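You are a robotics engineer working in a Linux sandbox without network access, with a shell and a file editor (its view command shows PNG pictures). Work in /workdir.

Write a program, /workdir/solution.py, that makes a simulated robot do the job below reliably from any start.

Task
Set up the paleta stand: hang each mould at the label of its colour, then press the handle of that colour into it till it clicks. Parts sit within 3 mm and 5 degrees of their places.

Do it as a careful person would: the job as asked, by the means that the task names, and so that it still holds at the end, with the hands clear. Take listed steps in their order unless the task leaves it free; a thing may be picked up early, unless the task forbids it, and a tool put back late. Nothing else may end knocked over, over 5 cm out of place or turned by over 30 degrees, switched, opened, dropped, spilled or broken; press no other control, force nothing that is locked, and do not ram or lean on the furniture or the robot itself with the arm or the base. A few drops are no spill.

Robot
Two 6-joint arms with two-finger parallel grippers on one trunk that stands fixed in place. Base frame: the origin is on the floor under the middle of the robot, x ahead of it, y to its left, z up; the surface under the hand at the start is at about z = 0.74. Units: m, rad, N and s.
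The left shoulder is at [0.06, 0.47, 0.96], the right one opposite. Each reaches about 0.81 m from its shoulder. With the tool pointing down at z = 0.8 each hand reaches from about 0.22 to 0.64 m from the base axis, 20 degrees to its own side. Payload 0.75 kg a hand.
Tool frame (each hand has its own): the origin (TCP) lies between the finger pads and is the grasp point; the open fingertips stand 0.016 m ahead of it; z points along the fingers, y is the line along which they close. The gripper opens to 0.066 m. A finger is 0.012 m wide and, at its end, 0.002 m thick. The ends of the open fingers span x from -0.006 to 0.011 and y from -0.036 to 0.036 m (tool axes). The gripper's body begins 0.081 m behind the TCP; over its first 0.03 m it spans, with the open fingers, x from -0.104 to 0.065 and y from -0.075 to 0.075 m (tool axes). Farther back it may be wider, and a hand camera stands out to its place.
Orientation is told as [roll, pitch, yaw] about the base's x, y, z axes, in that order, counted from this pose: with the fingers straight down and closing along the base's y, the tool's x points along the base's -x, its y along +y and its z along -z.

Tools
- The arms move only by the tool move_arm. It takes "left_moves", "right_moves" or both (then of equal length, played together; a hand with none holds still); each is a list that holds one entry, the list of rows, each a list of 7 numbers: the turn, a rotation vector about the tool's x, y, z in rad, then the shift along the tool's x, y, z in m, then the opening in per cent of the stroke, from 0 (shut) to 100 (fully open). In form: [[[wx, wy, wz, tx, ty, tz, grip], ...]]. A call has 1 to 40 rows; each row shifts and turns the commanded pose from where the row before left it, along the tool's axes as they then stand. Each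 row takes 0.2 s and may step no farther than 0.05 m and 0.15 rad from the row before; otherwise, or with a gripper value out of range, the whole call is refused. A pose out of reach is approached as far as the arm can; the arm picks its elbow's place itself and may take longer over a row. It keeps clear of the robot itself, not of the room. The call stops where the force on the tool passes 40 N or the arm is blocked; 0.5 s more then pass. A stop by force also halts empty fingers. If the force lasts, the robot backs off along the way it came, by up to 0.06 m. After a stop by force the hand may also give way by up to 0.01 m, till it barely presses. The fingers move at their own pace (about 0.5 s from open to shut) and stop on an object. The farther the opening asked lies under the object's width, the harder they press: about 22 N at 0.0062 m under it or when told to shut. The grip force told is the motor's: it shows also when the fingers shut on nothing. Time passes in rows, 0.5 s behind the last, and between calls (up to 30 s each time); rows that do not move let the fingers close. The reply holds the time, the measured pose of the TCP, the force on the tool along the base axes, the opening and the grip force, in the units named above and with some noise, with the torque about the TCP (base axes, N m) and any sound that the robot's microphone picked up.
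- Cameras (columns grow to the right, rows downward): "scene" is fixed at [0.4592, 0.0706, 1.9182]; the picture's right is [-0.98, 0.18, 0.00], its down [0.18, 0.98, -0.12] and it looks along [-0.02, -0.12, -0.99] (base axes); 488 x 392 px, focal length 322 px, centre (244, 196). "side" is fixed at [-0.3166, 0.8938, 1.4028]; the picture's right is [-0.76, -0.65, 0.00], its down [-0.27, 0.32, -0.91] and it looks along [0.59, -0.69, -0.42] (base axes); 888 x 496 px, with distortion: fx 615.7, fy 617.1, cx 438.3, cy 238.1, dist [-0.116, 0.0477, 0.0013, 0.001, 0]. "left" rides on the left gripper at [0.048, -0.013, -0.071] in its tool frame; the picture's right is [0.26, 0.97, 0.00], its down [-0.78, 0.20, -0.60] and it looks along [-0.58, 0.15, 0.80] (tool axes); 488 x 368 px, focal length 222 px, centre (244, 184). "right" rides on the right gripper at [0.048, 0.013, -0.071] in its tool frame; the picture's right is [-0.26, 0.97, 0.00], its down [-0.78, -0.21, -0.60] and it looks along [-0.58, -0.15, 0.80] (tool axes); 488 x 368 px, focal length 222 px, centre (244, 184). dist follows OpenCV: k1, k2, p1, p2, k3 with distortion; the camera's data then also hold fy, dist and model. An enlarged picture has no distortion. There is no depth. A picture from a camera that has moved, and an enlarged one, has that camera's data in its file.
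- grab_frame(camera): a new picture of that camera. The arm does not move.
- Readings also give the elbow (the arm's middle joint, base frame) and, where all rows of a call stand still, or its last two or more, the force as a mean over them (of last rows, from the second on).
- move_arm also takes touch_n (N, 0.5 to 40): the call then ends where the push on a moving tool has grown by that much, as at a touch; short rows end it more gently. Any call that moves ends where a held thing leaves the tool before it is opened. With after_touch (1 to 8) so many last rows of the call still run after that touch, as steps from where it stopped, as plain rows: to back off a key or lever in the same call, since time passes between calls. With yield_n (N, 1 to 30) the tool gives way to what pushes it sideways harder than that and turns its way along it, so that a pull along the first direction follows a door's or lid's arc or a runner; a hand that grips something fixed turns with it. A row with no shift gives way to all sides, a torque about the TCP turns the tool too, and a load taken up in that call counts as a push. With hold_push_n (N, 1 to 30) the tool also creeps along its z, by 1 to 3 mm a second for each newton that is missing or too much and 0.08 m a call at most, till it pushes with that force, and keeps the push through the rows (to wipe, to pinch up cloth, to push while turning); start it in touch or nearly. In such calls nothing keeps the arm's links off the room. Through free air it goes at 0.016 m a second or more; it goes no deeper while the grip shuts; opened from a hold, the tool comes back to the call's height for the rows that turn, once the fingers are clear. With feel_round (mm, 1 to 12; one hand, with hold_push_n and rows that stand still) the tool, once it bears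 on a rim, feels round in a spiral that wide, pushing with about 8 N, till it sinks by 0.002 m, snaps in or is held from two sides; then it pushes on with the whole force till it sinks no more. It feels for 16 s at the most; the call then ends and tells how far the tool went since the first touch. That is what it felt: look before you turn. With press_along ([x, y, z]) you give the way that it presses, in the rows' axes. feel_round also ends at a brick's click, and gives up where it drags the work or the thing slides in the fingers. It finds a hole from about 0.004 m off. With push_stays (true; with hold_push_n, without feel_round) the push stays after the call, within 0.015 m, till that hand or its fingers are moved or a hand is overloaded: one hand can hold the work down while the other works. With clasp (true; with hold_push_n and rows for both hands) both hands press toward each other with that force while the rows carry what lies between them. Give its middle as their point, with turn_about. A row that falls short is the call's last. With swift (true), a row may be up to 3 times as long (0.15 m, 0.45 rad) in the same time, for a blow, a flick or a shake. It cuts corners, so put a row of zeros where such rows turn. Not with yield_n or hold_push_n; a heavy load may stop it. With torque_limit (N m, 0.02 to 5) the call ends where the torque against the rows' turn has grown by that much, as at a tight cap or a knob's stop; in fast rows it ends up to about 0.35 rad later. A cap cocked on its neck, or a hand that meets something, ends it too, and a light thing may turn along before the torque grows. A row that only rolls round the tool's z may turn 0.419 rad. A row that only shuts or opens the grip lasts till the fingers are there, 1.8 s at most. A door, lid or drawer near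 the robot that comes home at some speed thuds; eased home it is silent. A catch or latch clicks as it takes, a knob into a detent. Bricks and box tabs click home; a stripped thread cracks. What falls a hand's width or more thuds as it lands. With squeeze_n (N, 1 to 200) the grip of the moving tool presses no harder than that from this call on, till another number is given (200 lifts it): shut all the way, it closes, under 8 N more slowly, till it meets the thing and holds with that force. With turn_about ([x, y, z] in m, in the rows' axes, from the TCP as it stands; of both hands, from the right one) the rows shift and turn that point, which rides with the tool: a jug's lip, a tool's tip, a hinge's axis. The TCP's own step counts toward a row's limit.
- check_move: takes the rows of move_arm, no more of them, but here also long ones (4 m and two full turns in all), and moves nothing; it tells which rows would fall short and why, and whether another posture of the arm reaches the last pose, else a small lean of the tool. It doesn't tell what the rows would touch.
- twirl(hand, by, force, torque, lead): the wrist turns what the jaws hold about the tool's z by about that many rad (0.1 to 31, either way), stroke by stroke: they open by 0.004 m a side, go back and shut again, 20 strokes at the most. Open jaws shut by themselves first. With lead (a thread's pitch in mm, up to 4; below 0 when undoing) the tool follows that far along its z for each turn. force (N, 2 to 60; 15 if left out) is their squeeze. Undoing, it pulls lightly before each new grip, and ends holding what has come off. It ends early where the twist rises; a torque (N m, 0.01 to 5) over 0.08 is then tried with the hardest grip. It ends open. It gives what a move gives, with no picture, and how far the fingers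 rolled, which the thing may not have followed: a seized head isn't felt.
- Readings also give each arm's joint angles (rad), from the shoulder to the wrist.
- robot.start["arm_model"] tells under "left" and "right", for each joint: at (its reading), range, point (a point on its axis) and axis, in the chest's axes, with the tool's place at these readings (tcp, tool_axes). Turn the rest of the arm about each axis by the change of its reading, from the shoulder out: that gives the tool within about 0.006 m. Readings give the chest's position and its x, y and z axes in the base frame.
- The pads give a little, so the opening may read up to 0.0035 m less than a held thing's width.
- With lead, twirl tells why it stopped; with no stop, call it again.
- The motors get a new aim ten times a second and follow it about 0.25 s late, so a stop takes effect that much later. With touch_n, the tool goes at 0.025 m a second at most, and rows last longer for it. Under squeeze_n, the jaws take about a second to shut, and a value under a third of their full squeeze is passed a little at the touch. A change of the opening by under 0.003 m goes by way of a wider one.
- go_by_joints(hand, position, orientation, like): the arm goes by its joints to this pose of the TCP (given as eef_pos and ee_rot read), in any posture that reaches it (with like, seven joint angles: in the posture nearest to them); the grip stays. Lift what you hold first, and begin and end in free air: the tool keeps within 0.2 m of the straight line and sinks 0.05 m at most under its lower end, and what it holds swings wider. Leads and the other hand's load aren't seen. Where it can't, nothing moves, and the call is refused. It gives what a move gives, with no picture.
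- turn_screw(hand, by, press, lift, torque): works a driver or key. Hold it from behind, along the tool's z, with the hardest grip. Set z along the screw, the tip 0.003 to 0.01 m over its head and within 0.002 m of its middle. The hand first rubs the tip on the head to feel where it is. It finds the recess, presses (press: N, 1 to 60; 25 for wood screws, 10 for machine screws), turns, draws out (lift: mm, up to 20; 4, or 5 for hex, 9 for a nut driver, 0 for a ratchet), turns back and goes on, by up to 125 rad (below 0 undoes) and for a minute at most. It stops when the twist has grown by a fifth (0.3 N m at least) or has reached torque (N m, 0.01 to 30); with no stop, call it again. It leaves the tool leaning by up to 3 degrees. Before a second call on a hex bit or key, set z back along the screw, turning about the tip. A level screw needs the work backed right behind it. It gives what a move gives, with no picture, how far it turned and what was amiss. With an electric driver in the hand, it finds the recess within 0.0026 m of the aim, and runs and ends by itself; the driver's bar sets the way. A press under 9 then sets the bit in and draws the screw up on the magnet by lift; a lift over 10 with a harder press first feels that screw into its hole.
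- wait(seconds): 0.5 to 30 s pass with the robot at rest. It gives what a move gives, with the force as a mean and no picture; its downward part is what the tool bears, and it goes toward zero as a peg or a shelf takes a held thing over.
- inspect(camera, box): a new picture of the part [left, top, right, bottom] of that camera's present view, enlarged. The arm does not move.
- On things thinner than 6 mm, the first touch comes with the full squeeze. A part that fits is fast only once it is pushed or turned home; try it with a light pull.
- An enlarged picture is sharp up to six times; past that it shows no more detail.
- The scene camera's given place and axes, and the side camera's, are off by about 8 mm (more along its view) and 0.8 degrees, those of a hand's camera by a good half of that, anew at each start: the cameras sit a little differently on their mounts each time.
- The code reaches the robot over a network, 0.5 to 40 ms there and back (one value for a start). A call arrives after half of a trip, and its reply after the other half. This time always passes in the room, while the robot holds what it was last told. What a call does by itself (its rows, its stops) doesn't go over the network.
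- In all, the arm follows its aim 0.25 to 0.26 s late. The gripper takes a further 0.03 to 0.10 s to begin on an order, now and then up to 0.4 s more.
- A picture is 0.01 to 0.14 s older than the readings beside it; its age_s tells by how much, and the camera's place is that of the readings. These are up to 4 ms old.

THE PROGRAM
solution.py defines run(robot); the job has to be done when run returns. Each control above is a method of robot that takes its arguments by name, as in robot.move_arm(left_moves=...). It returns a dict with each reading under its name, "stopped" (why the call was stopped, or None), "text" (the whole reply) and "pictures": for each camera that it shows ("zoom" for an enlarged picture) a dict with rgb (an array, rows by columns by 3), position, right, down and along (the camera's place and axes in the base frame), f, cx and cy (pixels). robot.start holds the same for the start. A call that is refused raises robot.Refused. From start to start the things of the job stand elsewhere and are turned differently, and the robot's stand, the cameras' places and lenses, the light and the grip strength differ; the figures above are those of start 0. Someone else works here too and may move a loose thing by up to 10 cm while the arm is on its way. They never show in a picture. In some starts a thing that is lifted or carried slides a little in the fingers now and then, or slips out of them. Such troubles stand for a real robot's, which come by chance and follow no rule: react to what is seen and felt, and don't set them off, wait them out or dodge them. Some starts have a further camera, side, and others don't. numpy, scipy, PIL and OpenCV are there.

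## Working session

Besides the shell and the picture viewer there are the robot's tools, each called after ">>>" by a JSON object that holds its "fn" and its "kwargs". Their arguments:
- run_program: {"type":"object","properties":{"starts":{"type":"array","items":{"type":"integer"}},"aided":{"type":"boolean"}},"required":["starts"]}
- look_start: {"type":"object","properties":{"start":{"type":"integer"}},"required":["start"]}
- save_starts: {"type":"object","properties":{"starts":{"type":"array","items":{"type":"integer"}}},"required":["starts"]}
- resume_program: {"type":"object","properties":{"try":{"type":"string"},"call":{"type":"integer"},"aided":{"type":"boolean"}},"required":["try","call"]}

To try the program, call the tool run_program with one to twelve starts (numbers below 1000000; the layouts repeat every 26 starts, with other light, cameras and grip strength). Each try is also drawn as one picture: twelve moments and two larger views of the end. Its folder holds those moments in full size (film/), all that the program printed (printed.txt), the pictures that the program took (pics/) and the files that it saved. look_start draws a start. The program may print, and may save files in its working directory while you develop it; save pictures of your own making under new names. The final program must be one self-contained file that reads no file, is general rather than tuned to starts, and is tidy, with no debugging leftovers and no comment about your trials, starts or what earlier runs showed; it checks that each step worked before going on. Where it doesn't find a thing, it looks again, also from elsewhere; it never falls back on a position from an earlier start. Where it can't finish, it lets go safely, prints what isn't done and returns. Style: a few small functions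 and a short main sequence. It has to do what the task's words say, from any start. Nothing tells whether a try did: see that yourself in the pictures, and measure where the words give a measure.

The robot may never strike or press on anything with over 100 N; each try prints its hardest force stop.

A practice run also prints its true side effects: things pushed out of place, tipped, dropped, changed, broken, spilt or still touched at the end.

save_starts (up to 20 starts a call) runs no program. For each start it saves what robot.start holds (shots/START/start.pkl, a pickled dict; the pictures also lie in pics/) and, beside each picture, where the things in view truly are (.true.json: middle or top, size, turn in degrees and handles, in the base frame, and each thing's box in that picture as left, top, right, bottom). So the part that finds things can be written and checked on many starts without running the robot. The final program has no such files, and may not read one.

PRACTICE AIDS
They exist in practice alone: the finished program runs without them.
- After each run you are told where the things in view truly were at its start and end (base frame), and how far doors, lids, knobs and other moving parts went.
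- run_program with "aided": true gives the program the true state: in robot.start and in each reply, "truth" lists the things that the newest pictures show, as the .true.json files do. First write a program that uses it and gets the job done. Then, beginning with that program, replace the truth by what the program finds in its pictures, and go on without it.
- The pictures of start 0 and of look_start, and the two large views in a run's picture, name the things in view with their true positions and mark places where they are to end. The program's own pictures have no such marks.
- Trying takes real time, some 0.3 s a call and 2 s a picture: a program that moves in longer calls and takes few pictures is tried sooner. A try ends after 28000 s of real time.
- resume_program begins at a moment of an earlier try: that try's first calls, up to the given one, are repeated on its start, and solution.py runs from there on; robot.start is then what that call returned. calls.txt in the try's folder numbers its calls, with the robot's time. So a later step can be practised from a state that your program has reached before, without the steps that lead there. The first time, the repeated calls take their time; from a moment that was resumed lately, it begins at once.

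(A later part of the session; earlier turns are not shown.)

```bash
cd /workdir/dev; cat d_kin.py e_plan.py
```

```text
# ---------------------------------------------------------------- kinematics

SHOULDER = {"left": np.array([0.06, 0.47, 0.96]), "right": np.array([0.06, -0.47, 0.96])}
KINK, UPPER, FOREARM, HAND = 0.05955, 0.3, 0.3, 0.1997
AXES = (2, 1, 1, 2, 1, 2)
LINKS = ((0, 0, 0), (0, 0, 0), (KINK, 0, UPPER), (0, 0, FOREARM), (0, 0, 0), (0, 0, 0))
LIMITS = np.array([[-2.95, -1.7, 0.36, -2.95, -1.73, -2.95], [2.95, 1.13, 3.0, 2.95, 2.1, 2.95]])
SENSE = {"left": np.array([-1, 1, 1, -1, 1, -1]), "right": np.ones(6)}
FINGERS_DOWN = np.diag([-1.0, 1.0, -1.0])
OPEN = 0.066
SAG = np.array([0, 56, 15, 100, 50, 0])
FRICTION, LOADED_FRICTION = np.array([2.7, 12, 7, 2, 4, 2]), np.array([0, 20, 0, 60, 0, 0])


def spin(axis, angle):
    """Poses that turn about the x, y or z axis (0, 1, 2) by these angles."""
    i, j = (axis + 1) % 3, (axis + 2) % 3
    poses = np.tile(np.eye(4), np.shape(angle) + (1, 1))
    poses[..., i, i] = poses[..., j, j] = np.cos(angle)
    poses[..., j, i], poses[..., i, j] = np.sin(angle), -np.sin(angle)
    return poses


def chain(side, joints):
    """The frame of each joint, then that of the tool."""
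    frames = [shift(*SHOULDER[side])]
    for k, (axis, link) in enumerate(zip(AXES, LINKS)):
        frames.append(frames[-1] @ shift(*link) @ spin(axis, joints[..., k]))
    return frames[1:] + [frames[-1] @ shift(0, 0, HAND)]


def jacobian(side, joints, point):
    """Turn and shift of a point that rides on the tool, for a turn of each joint."""
    frames = chain(side, joints)
    return np.array([np.r_[f[:3, a], np.cross(f[:3, a], point - f[:3, 3])] for f, a in zip(frames, AXES)]).T


def postures(side, poses):
    """The joint angles for these tool poses, with the wrist bent one way and the other; nan if out of reach."""
    wrist = poses[..., :3, 3] - HAND * poses[..., :3, 2] - SHOULDER[side]
    upper, kink = np.hypot(KINK, UPPER), np.arctan2(KINK, UPPER)
    cosine = ((wrist ** 2).sum(-1) - upper ** 2 - FOREARM ** 2) / (2 * upper * FOREARM)
    bend = np.arccos(np.where(abs(cosine) <= 1, cosine, np.nan))
    lean = np.arctan2(norm(wrist[..., :2], axis=-1), wrist[..., 2])
    q1, q3 = np.arctan2(wrist[..., 1], wrist[..., 0]), bend + kink
    q2 = lean - np.arctan2(FOREARM * np.sin(bend), upper + FOREARM * cosine) - kink
    w = spin(1, -q2 - q3) @ spin(2, -q1) @ poses
    return np.stack([np.stack([q1, q2, q3, np.arctan2(s * w[..., 1, 2], s * w[..., 0, 2]),
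                               s * np.arccos(np.clip(w[..., 2, 2], -1, 1)),
                               np.arctan2(s * w[..., 2, 1], -s * w[..., 2, 0])], -1) for s in (1, -1)])


def slack(side, joints, way):
    """How far from their aims weight and friction leave the joints, when they have turned this way (1 or -1)."""
    frames = chain(side, joints)
    weight = frames[-1][:3, 3] - 0.11 * frames[-1][:3, 2]
    lever = -jacobian(side, joints, weight)[5]
    return (lever * SAG - way * (FRICTION + abs(lever) * LOADED_FRICTION)) * 0.001


def miss(a, b):
    """One number for how far apart two poses are, in metres."""
    return norm(gap(a, b) * [0.05, 0.05, 0.05, 1, 1, 0.7])


class Trouble(Exception):
    """A step did not go as it should."""


class Arm:
    """One arm. Its offsets (of the six joints, then of its base) turn what it reads into where it truly is."""

    def __init__(self, robot, side):
        self.robot, self.side, self.opening = robot, side, OPEN
        self.offsets, self.way, self.bias = np.zeros(9), np.ones(6), np.zeros((2, 6))
        self.load = self.grip = self.width = self.aim = None
        self.read(robot.start)
        self.looked_from = self.joints
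        self.told_mount = self.mount = inv(self.tool()) @ camera_pose(robot.start["pictures"][side])

    def told(self, name):
        return np.array(self.reply[f"{self.side}_{name}"])

    def read(self, reply):
        self.reply = reply
        coarse = self.told("joint angles")[[0, 1, 3, 4, 5, 6]] * SENSE[self.side]
        axes = Rotation.from_euler("xyz", self.told("ee_rot")).as_matrix() @ FINGERS_DOWN
        fine = min(postures(self.side, frame(*axes.T, self.told("eef_pos"))), key=lambda joints: norm(joints - coarse))
        self.joints = fine if abs(fine - coarse).max() < 0.05 else coarse

    def picture(self):
        return self.robot.grab_frame(camera=self.side)["pictures"][self.side]

    def frames(self, joints):
        return [shift(*self.offsets[6:]) @ f for f in chain(self.side, joints + self.offsets[:6])]

    def tool(self):
        return self.frames(self.joints)[-1]

    def camera(self):
        return self.tool() @ self.mount

    def fingers(self, tool):
        return [(shape, tool @ shift(*Y * side * self.told("opening") / 2)) for shape, side in zip(FINGERS, (1, -1))]

    def body(self):
        frames = self.frames(self.joints)
        return [(UPPER_ARM, frames[1]), (LOWER_ARM, frames[2]), (GRIPPER, frames[-1])]

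    def motion(self, point):
        """How a change of the offsets moves a point that rides on the tool."""
        return np.c_[jacobian(self.side, self.joints + self.offsets[:6], point - self.offsets[6:]), np.eye(6)[:, 3:]]

    def correct(self, step):
        self.offsets += step

    def solve(self, poses):
        """Joint readings for these tool poses, with the wrist bent one way and the other; nan if there are none."""
        joints = postures(self.side, shift(*-self.offsets[6:]) @ poses) - self.offsets[:6]
        joints[~((joints > LIMITS[0]) & (joints < LIMITS[1])).all(-1)] = np.nan
        return joints

    def sync(self, joints):
        """Goes to joints close by, which makes the commanded pose known."""
        pose = chain(self.side, joints)[-1]
        self.read(self.robot.go_by_joints(
            hand=self.side, position=pose[:3, 3].tolist(), like=np.insert(joints * SENSE[self.side], 2, 0).tolist(),
            orientation=Rotation.from_matrix(pose[:3, :3] @ FINGERS_DOWN).as_euler("xyz").tolist()))
        self.aim = joints
        self.check_stop()

    def check_stop(self):
        if self.reply["stopped"]:
            self.aim = self.joints
            raise Trouble(f"the {self.side} arm was stopped: {self.reply['stopped']}")

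    def rows(self, aim):
        """The rows that take the joints' aims straight to these."""
        for count in itertools.count(1 + int(abs(aim - self.aim).max() / 0.2)):
            poses = chain(self.side, np.linspace(self.aim, aim, count + 1))[-1]
            steps = np.array([gap(np.eye(4), step) for step in inv(poses[:-1]) @ poses[1:]])
            if norm(steps[:, :3], axis=1).max() < 0.149 and norm(steps[:, 3:], axis=1).max() < 0.049:
                self.aim = aim
                return [[*step, 100 * self.opening / OPEN] for step in steps.tolist()]

    def send(self, aims):
        """Moves the joints' aims through these."""
        rows = [row for aim in aims for row in self.rows(aim)]
        for first in range(0, len(rows), 40):
            self.read(self.robot.move_arm(**{f"{self.side}_moves": [rows[first:first + 40]]}))
            self.check_stop()
            if "as far as the arm can" in self.reply["text"]:
                self.sync(self.joints - slack(self.side, self.joints, 0))
                raise Trouble(f"the {self.side} arm fell short")

    def set_opening(self, opening):
        self.opening = min(opening, OPEN)
        self.send([self.aim])

    def follow(self, path):
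        """Moves the joints through a path, aiming past it by what weight and friction will take."""
        aims, last = [], self.joints
        for joints in path:
            self.way = np.where(abs(joints - last) > 0.0015, np.sign(joints - last), self.way)
            aims.append(joints - slack(self.side, joints, self.way) - np.where(self.way > 0, *self.bias))
            last = joints
        self.send(aims)

    def swing(self, path):
        """Follows a long path; where the wrist passes through straight, it goes by its joints."""
        self.bias *= 0
        for start, end in zip([self.joints, *path], path):
            if start[4] * end[4] < 0:
                shares = np.clip((abs(start[4]) + np.array([-0.25, 0.25])) / abs(end - start)[4], 0, 1)
                before, after = start + (end - start) * shares[:, None]
                self.follow([before])
                self.sync(after)
            self.follow([end])

    def line(self, goal, step=0.015):
        """Joint readings along the straight way to this tool pose."""
        start = self.tool()
        whole = gap(start, goal)
        count = 1 + int(max(norm(whole[:3]) / 0.1, norm(whole[3:]) / step))
        poses = np.array([nudged(start, whole * (k + 1) / count) for k in range(count)])
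        path = self.solve(poses)[int(self.joints[4] + self.offsets[4] < 0)]
        if not abs(np.diff([self.joints, *path], axis=0)).max() < 0.8:
            raise Trouble(f"the {self.side} arm has no straight way")
        return path

    def glide(self, goal, within, tries=4):
        """Goes straight to a tool pose in free air, and corrects till it is within that distance of it."""
        for _ in range(tries):
            path = self.line(goal)
            self.follow(path)
            error = np.clip(self.joints - path[-1], -0.012, 0.012)
            self.bias = np.clip(self.bias + 0.7 * error * [self.way > 0, self.way < 0], -0.015, 0.015)
            if miss(self.tool(), goal) < within:
                return

    def shift_by(self, vector, step=0.015):
        self.follow(self.line(shift(*vector) @ self.tool(), step))


# ---------------------------------------------------------------- planning

def hand_points():
    """Points on the shut gripper, the way each goes as it opens, and the room each needs."""
    finger = np.vstack([skin(FINGER[0], 7 * MM), skin(FINGER[1], 18 * MM)])
    body = np.vstack([skin(solid, 32 * MM) for solid in GRIPPER_BODY])
    points = np.vstack([finger, finger * [1, -1, 1], body])
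    opens = np.outer(np.repeat([0.5, -0.5, 0], [len(finger), len(finger), len(body)]), Y)
    return points, opens, 0.05 * norm(points - FINGERTIP, axis=1)


HAND_POINTS, HAND_OPENS, HAND_ROOM = hand_points()
PART_POINTS = {shape: np.vstack([skin(solid, 12 * MM) for solid in shape.solids]) for shape in (MOULD, HANDLE)}
HALF_TURN = turn(Z * np.pi)
BACK, OVER_SEAT, OVER_REST, ARM_RADIUS = 0.04, 0.08, 0.035, 0.047


def distance(points, obstacles, far=0.06):
    """Each point's distance from the nearest obstacle (shape, pose), up to far."""
    flat = points.reshape(-1, 3)
    least, (x, y, z) = np.full(len(flat), far), flat.T.copy()
    for shape, pose in obstacles:
        corners = apply(pose, shape.corners)
        low, high = corners.min(0) - far, corners.max(0) + far
        near = np.flatnonzero((z < high[2]) & (x > low[0]) & (x < high[0]) & (y > low[1]) & (y < high[1]))
        if len(near):
            least[near] = np.minimum(least[near], shape.distance(apply(inv(pose), flat[near])))
    return least.reshape(points.shape[:-1])


def room(arm, joints, opening, obstacles, far, load=np.zeros((0, 3))):
    """How far the hand, the forearm and a load (points in the tool's frame) stay clear, for each row of joints."""
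    frames = arm.frames(joints)
    elbow, wrist, tool = frames[2][:, None, :3, 3], frames[3][:, None, :3, 3], frames[-1]
    spine = np.concatenate([wrist + (elbow - wrist) * np.arange(0, 1, 0.12)[:, None],
                            wrist + tool[:, None, :3, 2] * [[0.03], [0.06]]], axis=1)
    hand = apply(tool, HAND_POINTS + HAND_OPENS * np.reshape(opening, (-1, 1, 1)))
    return np.min([(distance(points, obstacles, far + np.max(size)) - size).min(1, initial=far)
                   for points, size in ((hand, HAND_ROOM), (spine, ARM_RADIUS), (apply(tool, load), 0))], 0)


Grasps = collections.namedtuple("Grasps", "poses widths marks")


def grasps(shape, pinches):
    """Tool poses in a part's frame that pinch it, with the width between the fingers and a mark for each."""
    rows = []
    for point, across, width, mark, bites in pinches:
        ahead = Z if across is not Z else X
        for angle, flip, bite in itertools.product(rad(np.arange(-180, 180, 7.5)), (1, -1), bites):
            along = -ahead * np.cos(angle) + np.cross(across, ahead) * np.sin(angle)
            pose = frame(np.cross(flip * across, along), flip * across, along, np.array(point) * MM)
            rows.append((pose @ shift(*(Z * bite * MM - FINGERTIP)), width * MM, mark + 0.25 * min(bite, 9)))
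    poses, widths, marks = map(np.array, zip(*rows))
    hand = HAND_POINTS + HAND_OPENS * np.minimum(widths + 10 * MM, OPEN)[:, None, None]
    backed = np.array([apply(poses @ shift(0, 0, -back), hand) for back in (0, 0.012, 0.025)])
    free = (distance(backed, [(shape, np.eye(4))], 0.01) - HAND_ROOM / 2).min((0, 2)) > 1.5 * MM
    return Grasps(poses[free], widths[free], marks[free])


GRASPS = {
    MOULD: grasps(MOULD, [((0, 0, -11), X, 56, 0, (0, 3, 6, 9)), ((0, 0, -11), Y, 31, 0, (6,)),
                          ((15, 0, -11), Y, 31, 0, (6,)), ((-15, 0, -11), Y, 31, 0, (6,)),
                          ((0, 0, -50), X, 46, -1, (3,)), ((0, 0, -50), Y, 21, -1, (3,))]),
    HANDLE: grasps(HANDLE, [((0, 0, 36), X, 24, 0, (3, 5, 7, 10)), ((0, 0, 35), Y, 9.4, 0, (5, 10)),
                            ((0, 0, -26), X, 14, -1.5, (3, 6)), ((0, 0, -26), Y, 4.3, -2, (6,)),
                            ((0, 0, -48), X, 14, -3, (3,)), ((0, 0, -48), Y, 4.3, -3.5, (6,)),
                            ((0, 0, 0), X, 56, -2.5, (3,)), ((0, 0, 0), Y, 31, -3, (3,)),
                            ((19, 0, -1.5), Z, 9, -3, (4,)), ((-19, 0, -1.5), Z, 9, -3, (4,))]),
}


def lying(shape, axis, degrees):
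    """The shape's pose when it lies on the table under the origin, tipped about its x or y axis."""
    pose = turn(axis * rad(degrees))
    return shift(*-apply(pose, shape.centre)[:2], TABLE - apply(pose, shape.corners)[:, 2].min()) @ pose


RESTS = {MOULD: [lying(MOULD, X, 83.8), lying(MOULD, Y, 84)],
         HANDLE: [lying(HANDLE, X, 78), lying(HANDLE, X, 105), lying(HANDLE, Y, 111), lying(HANDLE, Y, 68)]}


def way_out(part, obstacles):
    """The shift, as steep as may be, that takes a part clear of all else without rubbing on it."""
    points = apply(part.pose, PART_POINTS[part.shape])
    best, lengths = (-np.inf, Z * 0.1), np.arange(0, 0.121, 0.005)
    for rise, bearing in [(90, 0), *itertools.product((70, 45, 20), range(0, 360, 30))]:
        way = apply(turn(Z * rad(bearing)) @ turn(-Y * rad(rise)), X)
        moved = points + way * lengths[:, None, None]
        clear = distance(moved, obstacles).min(1)
        free = distance(moved + Z * 0.06, obstacles).min(1) > 0.012
        for end in np.flatnonzero((clear > 0.012) & free & (lengths >= OVER_REST))[:1]:
            rubbing = np.minimum(clear[:end] - np.minimum(clear[0], 0) - 0.1 * lengths[:end], 0).min()
            best = max(best, (rubbing + rise * 0.05 * MM, way * lengths[end]), key=lambda item: item[0])
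    return best[1]


def reach(arm, tools, lift):
    """A mark for how easily the arm comes along its fingers to each tool pose and shifts it by lift; and the joints."""
    joints = arm.solve(np.stack([tools @ shift(0, 0, -BACK), tools @ shift(0, 0, -BACK / 2), tools,
                                 shift(*lift / 2) @ tools, shift(*lift) @ tools], axis=1))
    with np.errstate(invalid="ignore"):
        wrist = abs(joints[..., 4]).min(2)
        spare = np.minimum(joints - LIMITS[0] - [0, 0, 0.2, 0, 0, 0], LIMITS[1] - joints).min((2, 3))
        marks = 8 * np.minimum(wrist - 0.5, 0) + 12 * np.minimum(spare - 0.25, 0)
        marks[~((wrist > 0.25) & (spare > 0) & (abs(np.diff(joints, axis=2)).max((2, 3)) < 0.7))] = -np.inf
    bend, each = marks.argmax(0), np.arange(len(tools))
    return marks[bend, each], joints[bend, each]


def rate(arm, tools, openings, lift, obstacles, marks=0):
    """Adds to the marks how safely the arm works at each of these tool poses (-inf: not at all)."""
    marks, clear = marks + np.zeros(len(tools)), np.full(len(tools), 5.0)
    able = np.flatnonzero(np.isfinite(marks))
    ease, joints = reach(arm, tools[able], lift)
    marks[able] += ease
    for stroke in (2, 0, 1, 3, 4):
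        left = np.isfinite(ease) & (clear[able] > -1.5)
        if left.any():
            k = able[left]
            clear[k] = np.minimum(clear[k], room(arm, joints[left, stroke], openings[k].clip(0, OPEN), obstacles, 5 * MM) / MM)
    return np.where(clear > -1.5, marks + 0.7 * (clear - 5) + 4 * np.minimum(clear - 1.5, 0), -np.inf)


def rate_pick(arm, part, held, obstacles):
    return rate(arm, part.pose @ held.poses, held.widths + 9 * MM, way_out(part, obstacles), obstacles)


def rate_seat(arm, world, part, held):
    """The marks of these grasps for putting the part on its seat, one way round and the other."""
    by_top = apply(held.poses, FINGERTIP)[:, 2] > (-0.025 if part.shape is MOULD else 0.015)
    marks = []
    for seat in (world.seat(part), world.seat(part) @ HALF_TURN):
        tools = seat @ held.poses
        slant, sight = np.arccos(-tools[:, 2, 2].clip(-1, 1)), np.arccos(-(tools @ arm.mount)[:, 2, 2].clip(-1, 1))
        own = np.where(by_top, held.marks - slant - 3 * np.maximum(sight - 0.9, 0), -np.inf)
        marks.append(rate(arm, tools, held.widths + 6 * MM, Z * OVER_SEAT, world.obstacles(part), own))
    return np.array(marks)


def rest_places(world, part, stances, around, count=12000):
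    """Free places to lay a part down, anywhere or near a given one, and the number of the stance in each."""
    spots = world.chance.uniform([world.front, -0.6, -np.pi], [0.7, 0.45, np.pi], (count, 3))
    if around is not None:
        spots[::3, :2] = world.chance.normal(around[:2, 3], 0.04, spots[::3, :2].shape)
    numbers = world.chance.integers(len(stances), size=count)
    places = spin(2, spots[:, 2]) @ stances[numbers]
    places[:, :2, 3] += spots[:, :2]
    points = apply(places, PART_POINTS[part.shape][::4])
    points[..., 2] = TABLE + 0.015
    free = (distance(points, world.obstacles(part)[1:], 0.02).min(1) > 0.018) & world.on_table(points, 0.025).all(1)
    return places[free], numbers[free]


def draw_grasps(world, held, marks, stances, numbers):
    """For each of these stances (by number) a grasp that keeps the hand off the table, drawn by its mark."""
    hands = apply(stances[:, None] @ held.poses, HAND_POINTS + HAND_OPENS * held.widths[:, None, None])
    odds = np.exp(marks / 3) * ((hands[..., 2] - HAND_ROOM).min(2) > TABLE - 2 * MM) + 1e-30
    drawn = np.zeros(len(numbers), int)
    for number, row in enumerate(odds):
        drawn[numbers == number] = world.chance.choice(len(row), (numbers == number).sum(), p=row / row.sum())
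    return drawn, np.where(odds[numbers, drawn] > 2e-30, marks[drawn], -np.inf)


def best_rest(arm, world, part, held, marks):
    """Where the arm best lays the part down, to be taken from there to its seat: mark, grasp's number, place."""
    stances = np.array([stance @ way for stance in RESTS[part.shape] for way in (np.eye(4), HALF_TURN)])
    usual, obstacles, best = GRASPS[part.shape], world.obstacles(part), (-np.inf, 0, None)
    onward = {other: rate_seat(other, world, part, usual).max(0) for other in world.arms}
    for effort in range(12):
        places, numbers = rest_places(world, part, stances, best[2] if best[0] > -30 else None)
        k, total = draw_grasps(world, held, marks, stances, numbers)
        total = rate(arm, places @ held.poses[k], held.widths[k] + 6 * MM, Z * OVER_REST, obstacles, total)
        after = -40 - 20 * norm(places[:, :2, 3] - [0.4, 0], axis=1)
        for other, _ in itertools.product(world.arms, range(2)):
            j, then = draw_grasps(world, usual, onward[other], stances, numbers)
            then[total + then < best[0]] = -np.inf
            after = np.maximum(after, rate(other, places @ usual.poses[j], usual.widths[j] + 9 * MM, Z * OVER_REST,
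                                           obstacles, np.where(np.isfinite(total), then, -np.inf)))
        n = (total + after).argmax()
        best = max(best, (total[n] + after[n], k[n], places[n]), key=lambda item: item[0])
        if best[0] > marks.max() - 2 * effort:
            break
    return best


Plan = collections.namedtuple("Plan", "mark arm grasp width rest pick_mark")


def plan(world, part, direct=True):
    """The best way to take the part toward its seat: straight there, or by a place where it is laid down."""
    usual, plans = GRASPS[part.shape], []
    picks = {arm: rate_pick(arm, part, usual, world.obstacles(part)) for arm in world.arms}
    for arm, marks in picks.items():
        total = marks + rate_seat(arm, world, part, usual).max(0) - (0 if direct else np.inf)
        k = total.argmax()
        plans.append(Plan(total[k], arm, usual.poses[k], usual.widths[k], None, marks[k]))
    for arm, marks in sorted(picks.items(), key=lambda item: -item[1].max()):
        if marks.max() - 5 > max(way.mark for way in plans):
            mark, k, rest = best_rest(arm, world, part, usual, marks + usual.marks)
            plans.append(Plan(mark - 6, arm, usual.poses[k], usual.widths[k], rest, marks[k]))
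    return max(plans, key=lambda way: way.mark)
```

```bash
cd /workdir/dev; cat h_act.py i_main.py z_log.py
```

```text
# ---------------------------------------------------------------- looking with a hand

def find_mount(arm, picture):
    """Finds where the camera truly sits on the hand, from the fingers in its picture."""
    fingers = Shape([FINGER[0] * [1, side, 1] + Y * side * arm.told("opening") / 2 for side in (1, -1)], spacing=2 * MM)
    fingers.weight *= fingers.points[:, 2] > -26 * MM
    doubt = spread(0.3, (3.5, 3.5, 8), arm.told_mount, fingers.centre)
    found = fit(View(picture, arm.told_mount), fingers, "black", np.eye(4), doubt, 200)
    if found.share() > 0.7:
        arm.mount = inv(found.pose) @ arm.told_mount


def check_load(arm, world, view):
    """Finds how the load sits between the fingers, where it may have slid or swung."""
    part, tool = arm.load, arm.tool()
    pinch, held = tool @ shift(*FINGERTIP - 5 * MM * Z), tool @ arm.grip
    world.aim_view(view, arm, part)

    def attempt(swing, size):
        guess = pinch @ turn(Y * rad(swing)) @ inv(pinch) @ held
        doubt = spread(np.multiply((2, 6, 2), size), (3 * size, 0.8, 3 * size), pinch, apply(guess, part.shape.centre))
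        return fit(view, part.shape, part.colour, guess, doubt)

    found = attempt(0, 1)
    if found.share() < 0.8:
        found = max([found, *(attempt(swing, 2) for swing in (0, -20, 20, -45, 45, -75, 75))],
                    key=lambda f: 1.8 * f.found - 0.8 * f.due + 5 * (f is found))
    if found.share() < 0.45:
        raise Trouble(f"the {part.name} is not seen in the hand")
    arm.grip = inv(tool) @ nudged(held, gap(held, found.pose) * (1 if miss(held, found.pose) > 2 * MM else 0.4))
    return found


def allow_for_motion(arm, world):
    """Adds the doubt that comes with the arm's motion since its last look, and with what it may have touched."""
    moved = min(norm(arm.joints - arm.looked_from), 1.5)
    world.loosen(arm, np.diag(np.r_[rad([0.1, 0.1, 0.1, 0.3, 0.3, 0.3]), [1 * MM] * 3] ** 2) * (0.1 + moved))
    arm.looked_from = arm.joints
    points = apply(arm.tool(), np.vstack([HAND_POINTS + HAND_OPENS * arm.told("opening"), load_points(arm)]))
    touched = {t.carrier or t for t in world.things if t.pose is not None and distance(points, [(t.shape, t.pose)]).min() < 6 * MM}
    for thing in touched:
        world.loosen(thing, spread(1, 0.7) if thing in world.parts else spread((0.1, 0.1, 0.5), (1.5, 1.5, 0.1)))


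def load_points(arm):
    return apply(arm.grip, PART_POINTS[arm.load.shape]) if arm.load else np.zeros((0, 3))


def look(arm, world, target=None, picture=None):
    """Brings the arm's offsets, the things in view and its load's place in the hand into line with a new picture."""
    view = View(picture or arm.picture())
    allow_for_motion(arm, world)
    for thing in world.things[1:]:
        if thing is not target and thing.pose is not None and norm(thing.middle()[:3, 3] - arm.camera()[:3, 3]) < 0.45:
            found = world.compare(arm, view, thing)
            if found.due > 40 and found.share() > 0.78:
                world.accept(arm, thing, found)
                thing.seen_close |= found.share() > 0.88
    if target:
        expected = target.middle()
        locate(world, arm, view, target)
        if target.pose is None or miss(expected, target.middle()) > 0.015:
            raise Trouble(f"the {target.name} is not where it was")
    if arm.load:
        check_load(arm, world, view)
    return view


# ---------------------------------------------------------------- moving

CLEARANCE = 0.02
PARKED = {"left": np.array([0.7, -1.0, 2.05, 0, 2.0, 0]), "right": np.array([-0.7, -1.0, 2.05, 0, 2.0, 0])}


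def route(arm, world, goal):
    """Joint readings that lead to the goal clear of everything, with a load always over the table.

    Near its two ends the way may be as tight as they are.
    """
    obstacles, opening, load = world.obstacles(), max(arm.opening, arm.told("opening")), load_points(arm)
    ends = np.array([arm.joints, goal])
    tips, had = arm.frames(ends)[-1][:, :3, 3], room(arm, ends, opening, obstacles, 2 * CLEARANCE, load)

    @functools.lru_cache(None)
    def free(a, b):
        joints = np.linspace(a, b, 2 + int(abs(np.subtract(b, a)) @ [35, 35, 30, 12, 14, 8]))
        points = arm.frames(joints)[-1][:, :3, 3]
        away = norm(points[:, None] - tips, axis=2)
        needed = np.minimum((had - MM + 0.2 * away).min(1), CLEARANCE)
        over = world.on_table(points, 0.02) | (away.min(1) < 0.06) | (not arm.load)
        return over.all() and (room(arm, joints, opening, obstacles, 2 * CLEARANCE, load) > needed).all()

    def vias(end, size):
        tool = arm.frames(end)[-1]
        lifts = world.chance.uniform([-0.12, -0.12, 0.03], [0.12, 0.12, 0.25], (6, 3)) * size
        raised = arm.solve(np.array([shift(*lift) @ tool for lift in lifts]))[int(end[4] < 0)]
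        bent = end + world.chance.uniform([-0.3, -1.1, -0.6, 0, -0.5, 0], [0.3, -0.1, 0.7, 0, 0.5, 0], (6, 6)) * size
        points = [end, *raised[abs(raised - end).max(1) < 1.5], *np.clip(bent, *(LIMITS + [[0.05], [-0.05]]))]
        return list(map(tuple, points))

    for size in (0.4, 0.7, 1, 0.5, 1, 1):
        ways = [list(dict.fromkeys([tuple(ends[0]), a, b, tuple(goal)]))
                for a, b in itertools.product(vias(ends[0], size), vias(goal, size))]
        for way in sorted(ways, key=lambda way: abs(np.diff(way, axis=0) * [3, 3, 2, 1, 1, 1]).max(1, initial=0).sum()):
            legs = list(zip(way, way[1:]))
            if all(free(*leg) for leg in legs[:1] + legs[:0:-1]):
                return np.array(way[1:])
    raise Trouble(f"the {arm.side} arm finds no free way")


def park(arm, world):
    if abs(arm.joints - PARKED[arm.side]).max() > 0.15:
        arm.swing(route(arm, world, PARKED[arm.side]))


def travel(arm, world, goal):
    for other in world.arms:
        if other is not arm:
            park(other, world)
    arm.swing(route(arm, world, goal))


def viewpoint(arm, world, point):
    """The best found of the places from which the hand's camera sees a point: a mark, and the joint readings."""
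    tips, rolls = world.chance.normal(0, 0.3, (2, 600)), world.chance.uniform(-np.pi, np.pi, 600)
    away = world.chance.uniform(0.19, 0.33, 600)
    cameras = spin(0, tips[0]) @ spin(1, tips[1]) @ spin(2, rolls) @ turn(X * np.pi)
    cameras[:, :3, 3] = point - cameras[:, :3, 2] * away[:, None]
    marks, joints = reach(arm, cameras @ turn(-0.25 * X) @ inv(arm.mount), 0 * Z)
    joints = joints[:, 2]
    marks -= 15 * away + 2 * norm(tips, axis=0) + 0.3 * abs(joints - arm.joints).sum(1)
    sight = point + (cameras[:, None, :3, 3] - point) * np.linspace(0.15, 0.8, 20)[:, None]
    marks -= 3 * (distance(sight, world.placed(), 0.01).min(1) < 3 * MM)
    able = np.flatnonzero(np.isfinite(marks))
    able = able[room(arm, joints[able], OPEN, world.obstacles(), 0.04, load_points(arm)) > 0.035]
    return max(zip(marks[able], joints[able]), key=lambda item: item[0], default=(-np.inf, None))


def peek(world, point):
    """Takes the hand that can do it best to where it sees a point, and looks. Gives the arm and its view."""
    mark, joints, arm = max(((*viewpoint(arm, world, point), arm) for arm in world.arms), key=lambda item: item[0])
    if joints is None:
        raise Trouble("no hand can look there")
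    arm.opening = OPEN
    travel(arm, world, joints)
    return arm, look(arm, world)


def approach(arm, world, tool, lift, stroke, target):
    """Travels to a stroke of the work at a tool pose (a function), stopping short of it to look."""
    def strokes():
        mark, joints = reach(arm, tool()[None], lift)
        if not np.isfinite(mark[0]):
            raise Trouble(f"the {arm.side} arm cannot get there")
        return joints[0]

    near = strokes()[stroke]
    poses = [shift(0, 0, up) @ arm.frames(near)[-1] @ shift(0, 0, -back) for back in (0.06, 0.03, 0) for up in (0.06, 0.03, 0)]
    joints = arm.solve(np.array(poses))[int(near[4] < 0)]
    joints = joints[abs(joints - near).max(1) < 0.9]
    travel(arm, world, joints[room(arm, joints, arm.opening, world.obstacles(), 0.035, load_points(arm)).round(4).argmax()])
    look(arm, world, target)
    travel(arm, world, strokes()[stroke])


def settle(arm, world, goal, within, target, tries=4):
    """Moves and looks in turn till the tool is that close to its goal: a function, as it shifts with what is seen."""
    for _ in range(tries):
        arm.glide(goal(), within)
        look(arm, world, target)
        if miss(arm.tool(), goal()) < 1.3 * within:
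            return
    if miss(arm.tool(), goal()) > 3 * within:
        raise Trouble(f"the {arm.side} hand does not get into place")


# ---------------------------------------------------------------- handling

def holds(arm):
    return abs(arm.told("opening") + MM - arm.width) < 4.5 * MM


def pick(world, part, way):
    """Takes hold of a part as planned and lifts it clear."""
    arm, lift = way.arm, way_out(part, world.obstacles(part))
    arm.opening = min(way.width + 9 * MM, OPEN)
    approach(arm, world, lambda: part.pose @ way.grasp, lift, 0, part)
    look(arm, world, part)
    if not rate_pick(arm, part, Grasps(way.grasp[None], np.array([way.width]), 0), world.obstacles(part))[0] > way.pick_mark - 8:
        raise Trouble(f"there is less room at the {part.name} than it seemed")
    for back, within in ((0.016, 2 * MM), (0, 1.5 * MM)):
        settle(arm, world, lambda: part.pose @ way.grasp @ shift(0, 0, -back), within, part)
    lift, opening, arm.width = way_out(part, world.obstacles(part)), arm.opening, way.width
    arm.set_opening(0)
    if not holds(arm):
        arm.set_opening(opening)
        raise Trouble(f"the fingers missed the {part.name}")
    off = gap(np.eye(4), inv(arm.tool()) @ part.pose @ way.grasp)
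    arm.load, arm.grip = part, nudged(np.eye(4), off * [0, 1, 0, 1, 0, 1]) @ inv(way.grasp)
    world.forget(part)
    arm.shift_by(lift)
    look(arm, world)


def lower(arm, world, place, heights, target):
    """Brings the load over a place (a function that gives its pose) and down to these heights, lining it up at each."""
    def tool(height=0):
        return shift(0, 0, height) @ place() @ inv(arm.grip)

    approach(arm, world, tool, Z * heights[0], 4, target)
    look(arm, world, target)
    for height in heights:
        settle(arm, world, lambda: tool(height), 1.2 * MM if target else 3 * MM, target)
    return tool


def let_go(arm, world):
    """Opens the fingers a little, draws them back along themselves and looks."""
    part, pose = arm.load, arm.tool() @ arm.grip
    arm.load = None
    world.place(part, pose, spread(4, 3), arm)
    arm.set_opening(arm.width + 7 * MM)
    arm.shift_by(-BACK * arm.tool()[:3, 2])


def lay_down(arm, world, rest):
    part = arm.load
    tool = lower(arm, world, lambda: rest, [OVER_REST, 0.012], None)
    arm.follow(arm.line(tool(1.5 * MM)))
    let_go(arm, world)
    world.place(part, rest, spread(6, (5, 5, 2)), arm)
    look(arm, world, part)


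def hang(arm, world, way):
    """Lowers the mould in the hand into its slot and checks that it hangs there."""
    mould = arm.load
    tool = lower(arm, world, lambda: world.seat(mould) @ way, [OVER_SEAT - 6 * MM, 0.035], world.stand)
    arm.follow(arm.line(tool(3 * MM), 0.01))
    if (arm.tool() - tool())[2, 3] > 0.01:
        raise Trouble(f"the {mould.name} does not go into its slot")
    let_go(arm, world)
    world.place(mould, world.seat(mould), spread(2, 2), world.stand)
    look(arm, world, mould)
    if miss(mould.pose, world.seat(mould)) > 5 * MM:
        raise Trouble(f"the {mould.name} does not hang straight")
    world.fasten(mould)


def press(arm, world, way):
    """Lowers the handle in the hand into its mould and presses till it clicks."""
    handle = arm.load
    tool = lower(arm, world, lambda: world.seat(handle) @ way, [OVER_SEAT - 4 * MM, 0.028], world.stand)
    arm.glide(tool(0.011), MM, 3)
    path = arm.line(tool(-0.016), 2 * MM)
    for piece in [path[:5], *path[5:, None]]:
        arm.follow(piece)
        if "snap" in arm.reply["text"]:
            arm.send([arm.joints - slack(arm.side, arm.joints, 0)])
            let_go(arm, world)
            world.fasten(handle)
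            return
        if (arm.tool() - arm.frames(piece[-1])[-1])[2, 3] > 9 * MM:
            break
    raise Trouble(f"the {handle.name} did not click")


def deliver(arm, world, rest=None):
    """Takes the part in the hand to its seat if it can go there now; else lays it down, by choice at this rest."""
    part = arm.load
    held = Grasps(inv(arm.grip)[None], np.array([arm.width]), np.zeros(1))
    marks = rate_seat(arm, world, part, held)[:, 0]
    if rest is None and marks.max() > -16 and part in due_parts(world) and part.troubles % 4 != 3:
        return (hang if part.shape is MOULD else press)(arm, world, (np.eye(4), HALF_TURN)[marks.argmax()])
    if rest is None or rate(arm, rest @ held.poses, held.widths + 6 * MM, Z * OVER_REST, world.obstacles())[0] < -12:
        rest = best_rest(arm, world, part, held, held.marks)[2]
    if rest is None:
        raise Trouble(f"there is no place to lay the {part.name} down")
    lay_down(arm, world, rest)


# ---------------------------------------------------------------- the job

def loose(world):
    """The things that are in no hand."""
    return [thing for thing in world.things if all(thing is not arm.load for arm in world.arms)]


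def due_parts(world):
    """The parts whose turn it is: the moulds, and when these hang, their handles."""
    todo = [part for part in world.parts if not part.carrier and part.troubles < 12]
    return [p for p in todo if p.shape is MOULD] or [p for p in todo if world.moulds[p.colour].carrier]


def survey(world):
    """Checks all things in a new overview, and looks for those that are missing."""
    for arm in world.arms:
        if not arm.load:
            park(arm, world)
    view = View(overview(world.robot), world.eye.pose)
    world.set_table(*table_edges(view))
    for thing in loose(world):
        if not (thing.carrier and thing.pose is None):
            locate(world, world.eye, view, thing)
    for thing in loose(world):
        if thing.pose is None and not thing.carrier:
            locate(world, world.eye, view, thing)
    world.overview = view


def search(world, thing):
    """Looks with the hands for a thing, most of all where the scene camera cannot see."""
    spots = world.chance.uniform([world.front, -0.62, TABLE + 0.02], [0.7, 0.45, TABLE + 0.02], (400, 3))
    world.aim_view(world.overview, world.eye)
    unseen = world.overview.hidden(spots) | ~world.overview.inside(world.overview.project(spots))
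    odds = (unseen + 0.05) * (distance(spots, world.placed()) > 0.005) + 1e-6
    for _ in range(8):
        spot = spots[world.chance.choice(len(spots), p=odds / odds.sum())]
        arm, view = peek(world, spot)
        if locate(world, arm, view, thing):
            return
        odds[view.inside(view.project(spots), 40) & ~view.hidden(spots)] *= 0.02
    raise Trouble(f"the {thing.name} is not to be seen")


def examine(world, thing):
    """Makes sure of a thing's pose by a close look."""
    if thing.pose is None:
        search(world, thing)
    elif not thing.seen_close:
        locate(world, *peek(world, thing.middle()[:3, 3]), thing)
    if thing.pose is None:
        raise Trouble(f"the {thing.name} is not where it seemed to be")
    thing.seen_close = True


def get_ready(world):
    """Moves the arms out of the scene camera's way, finds the things, and sets the hands' cameras right."""
    for arm in world.arms:
        find_mount(arm, world.robot.start["pictures"][arm.side])
        arm.sync(arm.joints + [0, -0.15, 0.08, 0, 0.07, 0])
        arm.follow([arm.joints + [0, -0.3, 0.2, 0, 0.1, 0], PARKED[arm.side]])
    survey(world)
    for arm in world.arms:
        latest = arm.reply
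        arm.read(world.robot.start)
        look(arm, world, picture=world.robot.start["pictures"][arm.side])
        arm.read(latest)


def boxed_in(world):
    """The handles that can be reached now but could hardly be once all moulds hang."""
    hung = [(MOULD, world.seat(mould)) for mould in world.moulds.values() if not mould.carrier]

    def ease(handle, more):
        return max(rate_pick(arm, handle, GRASPS[HANDLE], world.obstacles(handle) + more).max() for arm in world.arms)

    return [handle for handle in world.handles.values() if hung and handle.pose is not None and not handle.troubles
            and distance(handle.middle()[:3, 3], hung, 0.15) < 0.15 and ease(handle, hung) < min(-6, ease(handle, []) - 3)]


def next_step(world):
    """Takes one part one step nearer to its seat."""
    for arm in world.arms:
        if arm.load:
            world.task = arm.load
            if world.stand.pose is None:
                locate(world, arm, look(arm, world), world.stand)
            return deliver(arm, world)
    for world.task in (world.stand, *world.parts):
        if not world.task.carrier and world.task.troubles < 2:
            examine(world, world.task)
    early, plans = boxed_in(world), []
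    for world.task in early or sorted(due_parts(world), key=lambda part: part.troubles):
        examine(world, world.task)
        plans.append((plan(world, world.task, not early), world.task))
        if plans[-1][0].mark > -9:
            break
    way, world.task = max(plans, key=lambda item: item[0].mark - 5 * item[1].troubles)
    if not np.isfinite(way.mark):
        raise Trouble(f"the {world.task.name} cannot be grasped")
    pick(world, world.task, way)
    deliver(way.arm, world, way.rest)


def back_off(arm, world):
    """Takes a hand out from between the things, and notes whether it still holds its load."""
    if arm.load and not holds(arm):
        arm.load = None
    if arm.load:
        arm.load.pose = arm.tool() @ arm.grip
        lift, arm.load.pose = way_out(arm.load, world.obstacles(arm.load)), None
    else:
        lift = -BACK * arm.tool()[:3, 2]
    if room(arm, arm.joints[None], arm.opening, world.obstacles(), CLEARANCE, load_points(arm))[0] < CLEARANCE:
        arm.shift_by(lift)


def recover(world):
    for arm in world.arms:
        with contextlib.suppress(Trouble, world.robot.Refused):
            back_off(arm, world)
    with contextlib.suppress(Trouble, world.robot.Refused):
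        survey(world)


def run(robot):
    world = World(robot)
    get_ready(world)
    for _ in range(60):
        try:
            if not due_parts(world):
                survey(world)
                if not due_parts(world):
                    break
            next_step(world)
        except (Trouble, robot.Refused) as trouble:
            print(trouble)
            world.task.troubles += 1
            recover(world)
    for part in world.parts:
        if not part.carrier:
            print(f"not done: the {part.name}")


import pickle,time,traceback,sys,builtins
np.set_printoptions(precision=1,suppress=True,linewidth=200)
def dg(v): return np.r_[np.degrees(v[:3]),v[3:]*1000].round(1)
LOG=[];TXT=[];STATE={}
def say(*a): TXT.append(' '.join(map(str,a)))
def print(*a,**k): say('!!',*a);builtins.print('L%d'%len(LOG),*[str(x)[:110] for x in a],**k)
def ab(t): return ''.join(w[0] for w in t.name.split()) if ' ' in t.name else t.name[:2]
FITS=[]
_compare=World.compare
def compare(self,eye,view,thing,starts=60):
    f=_compare(self,eye,view,thing,starts)
    if not STATE.get('det') and f.due>20: FITS.append('%s:%d/%d'%(ab(thing),f.found,f.due))
    return f
World.compare=compare
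_detect=detect
def detect(world,eye,view,thing):
    STATE['det']=1
    try: r=_detect(world,eye,view,thing)
    finally: STATE['det']=0
    FITS.append('[%s %s]'%(ab(thing),'%d/%d m%d'%(r[1].found,r[1].due,r[0]) if r[1] else '-'));return r
_check=check_load
def check_load(arm,world,view):
    g=arm.grip;f=_check(arm,world,view);FITS.append('load:%d/%d d%s'%(f.found,f.due,dg(gap(g,inv(arm.tool())@f.pose))));return f
def rel(world,arm,truth):
    T={t['name']:t for t in truth};out=''
    p=arm.load or world.task
    if p.shape not in PART_POINTS or world.stand.pose is None: return ''
    t=T.get(p.name.replace(' ',' paleta '));s=T.get('paleta stand')
    P=arm.tool()@arm.grip if arm.load else p.pose
    if t is None or P is None: return ''
    c=apply(P,p.shape.centre);e=(c-t['centre'])*1000
    out='E%s tilt %.0f/%.0f'%(e.round(0),np.degrees(np.arccos(np.clip(P[2,2],-1,1))),t['tilt'])
    if s is not None and arm.load: out+=' rel%s'%(e-(world.stand.middle()[:3,3]-s['centre'])*1000).round(0)
    return out
def snapshot(world,pic,pose,arm=None):
    LOG.append(dict(pic={**pic,'rgb':cv2.imencode('.jpg',pic['rgb'],[1,97,cv2.IMWRITE_JPEG_SAMPLING_FACTOR,cv2.IMWRITE_JPEG_SAMPLING_FACTOR_444])[1]},cam=pose,poses={t.name:t.pose for t in world.things},doubt=world.doubt.astype('f4'),table=(world.front,world.right),
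      side=arm and arm.side,tool=arm and arm.tool(),load=arm and arm.load and arm.load.name,grip=arm and arm.grip,opening=arm and float(arm.told('opening')),joints=arm and arm.joints,offsets=arm and arm.offsets.copy(),mount=arm and arm.mount))
_look=look
def look(arm,world,target=None,picture=None):
    reply={} if picture else arm.robot.grab_frame(camera=arm.side);p=picture or reply['pictures'][arm.side];before=arm.tool();t0=time.process_time();FITS.clear()
    try: return _look(arm,world,target,p)
    finally:
        snapshot(world,p,arm.camera(),arm)
        say('L%d'%(len(LOG)-1),arm.side[0],'t%.0f'%arm.reply['time_s'],'d',dg(gap(before,arm.tool())),*FITS,rel(world,arm,reply.get('truth',[])),'%.1fs'%(time.process_time()-t0));FITS.clear()
_overview=overview
def overview(robot): STATE['ov']=_overview(robot);return STATE['ov']
_survey=survey
def survey(world):
    FITS.clear();_survey(world);snapshot(world,STATE['ov'],world.eye.pose);say('L%d'%(len(LOG)-1),'SURVEY',*FITS);FITS.clear()
_examine=examine
def examine(world,thing):
    try: _examine(world,thing)
    finally:
        if FITS: say('  examined',ab(thing),*FITS);FITS.clear()
_follow=Arm.follow
def follow(self,path):
    q0=self.joints
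    try: _follow(self,path)
    finally:
        e=gap(self.frames(path[-1])[-1],self.tool())
        say('     mv %s %3.0f err'%(self.side[0],1000*norm(gap(self.frames(q0)[-1],self.tool())[3:])),dg(e),'q',np.round(self.joints,2).tolist() if abs(q0-self.joints).max()>.3 else '','F',self.told('ft_force'),'o%.1f'%(self.told('opening')*1000),*[l[:150] for l in self.reply['text'].split('\n') if not l.startswith(('left_','right_','chest','time'))])
Arm.follow=follow
def desc(G,wd): return 'w%d p%d'%(wd*1000,np.degrees(np.arccos(np.clip(-G[2,2],-1,1))))+('^' if G[2,0]>0 else 'v')
_pick=pick
def pick(world,part,way):
    s='%s %s%.0f %s%s'%(ab(part),way.arm.side[0],way.mark,desc(way.grasp,way.width),'' if way.rest is None else '>');say('## pick',s,part.middle()[:3,3]*1000);STATE.setdefault('steps',[]).append(s.split()[0]+s.split()[1]+s[-1].strip('^v'))
    _pick(world,part,way)
def wrap(name):
    f=globals()[name]
    def g(*a,**k):
        say('##',name);return f(*a,**k)
    globals()[name]=g
for n in ('hang','press','lay_down','let_go','recover','peek'): wrap(n)
_run=run
def run(robot):
    t0=time.time()
    try: _run(robot)
    except Exception: say(traceback.format_exc());builtins.print(traceback.format_exc()[-700:])
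    builtins.print(' '.join(STATE.get('steps',[])),'| looks',len(LOG),'cpu %.0f real %.0f'%(time.process_time(),time.time()-t0))
    open('log.txt','w').write('\n'.join(TXT));pickle.dump(LOG,open('log.pkl','wb'))
```

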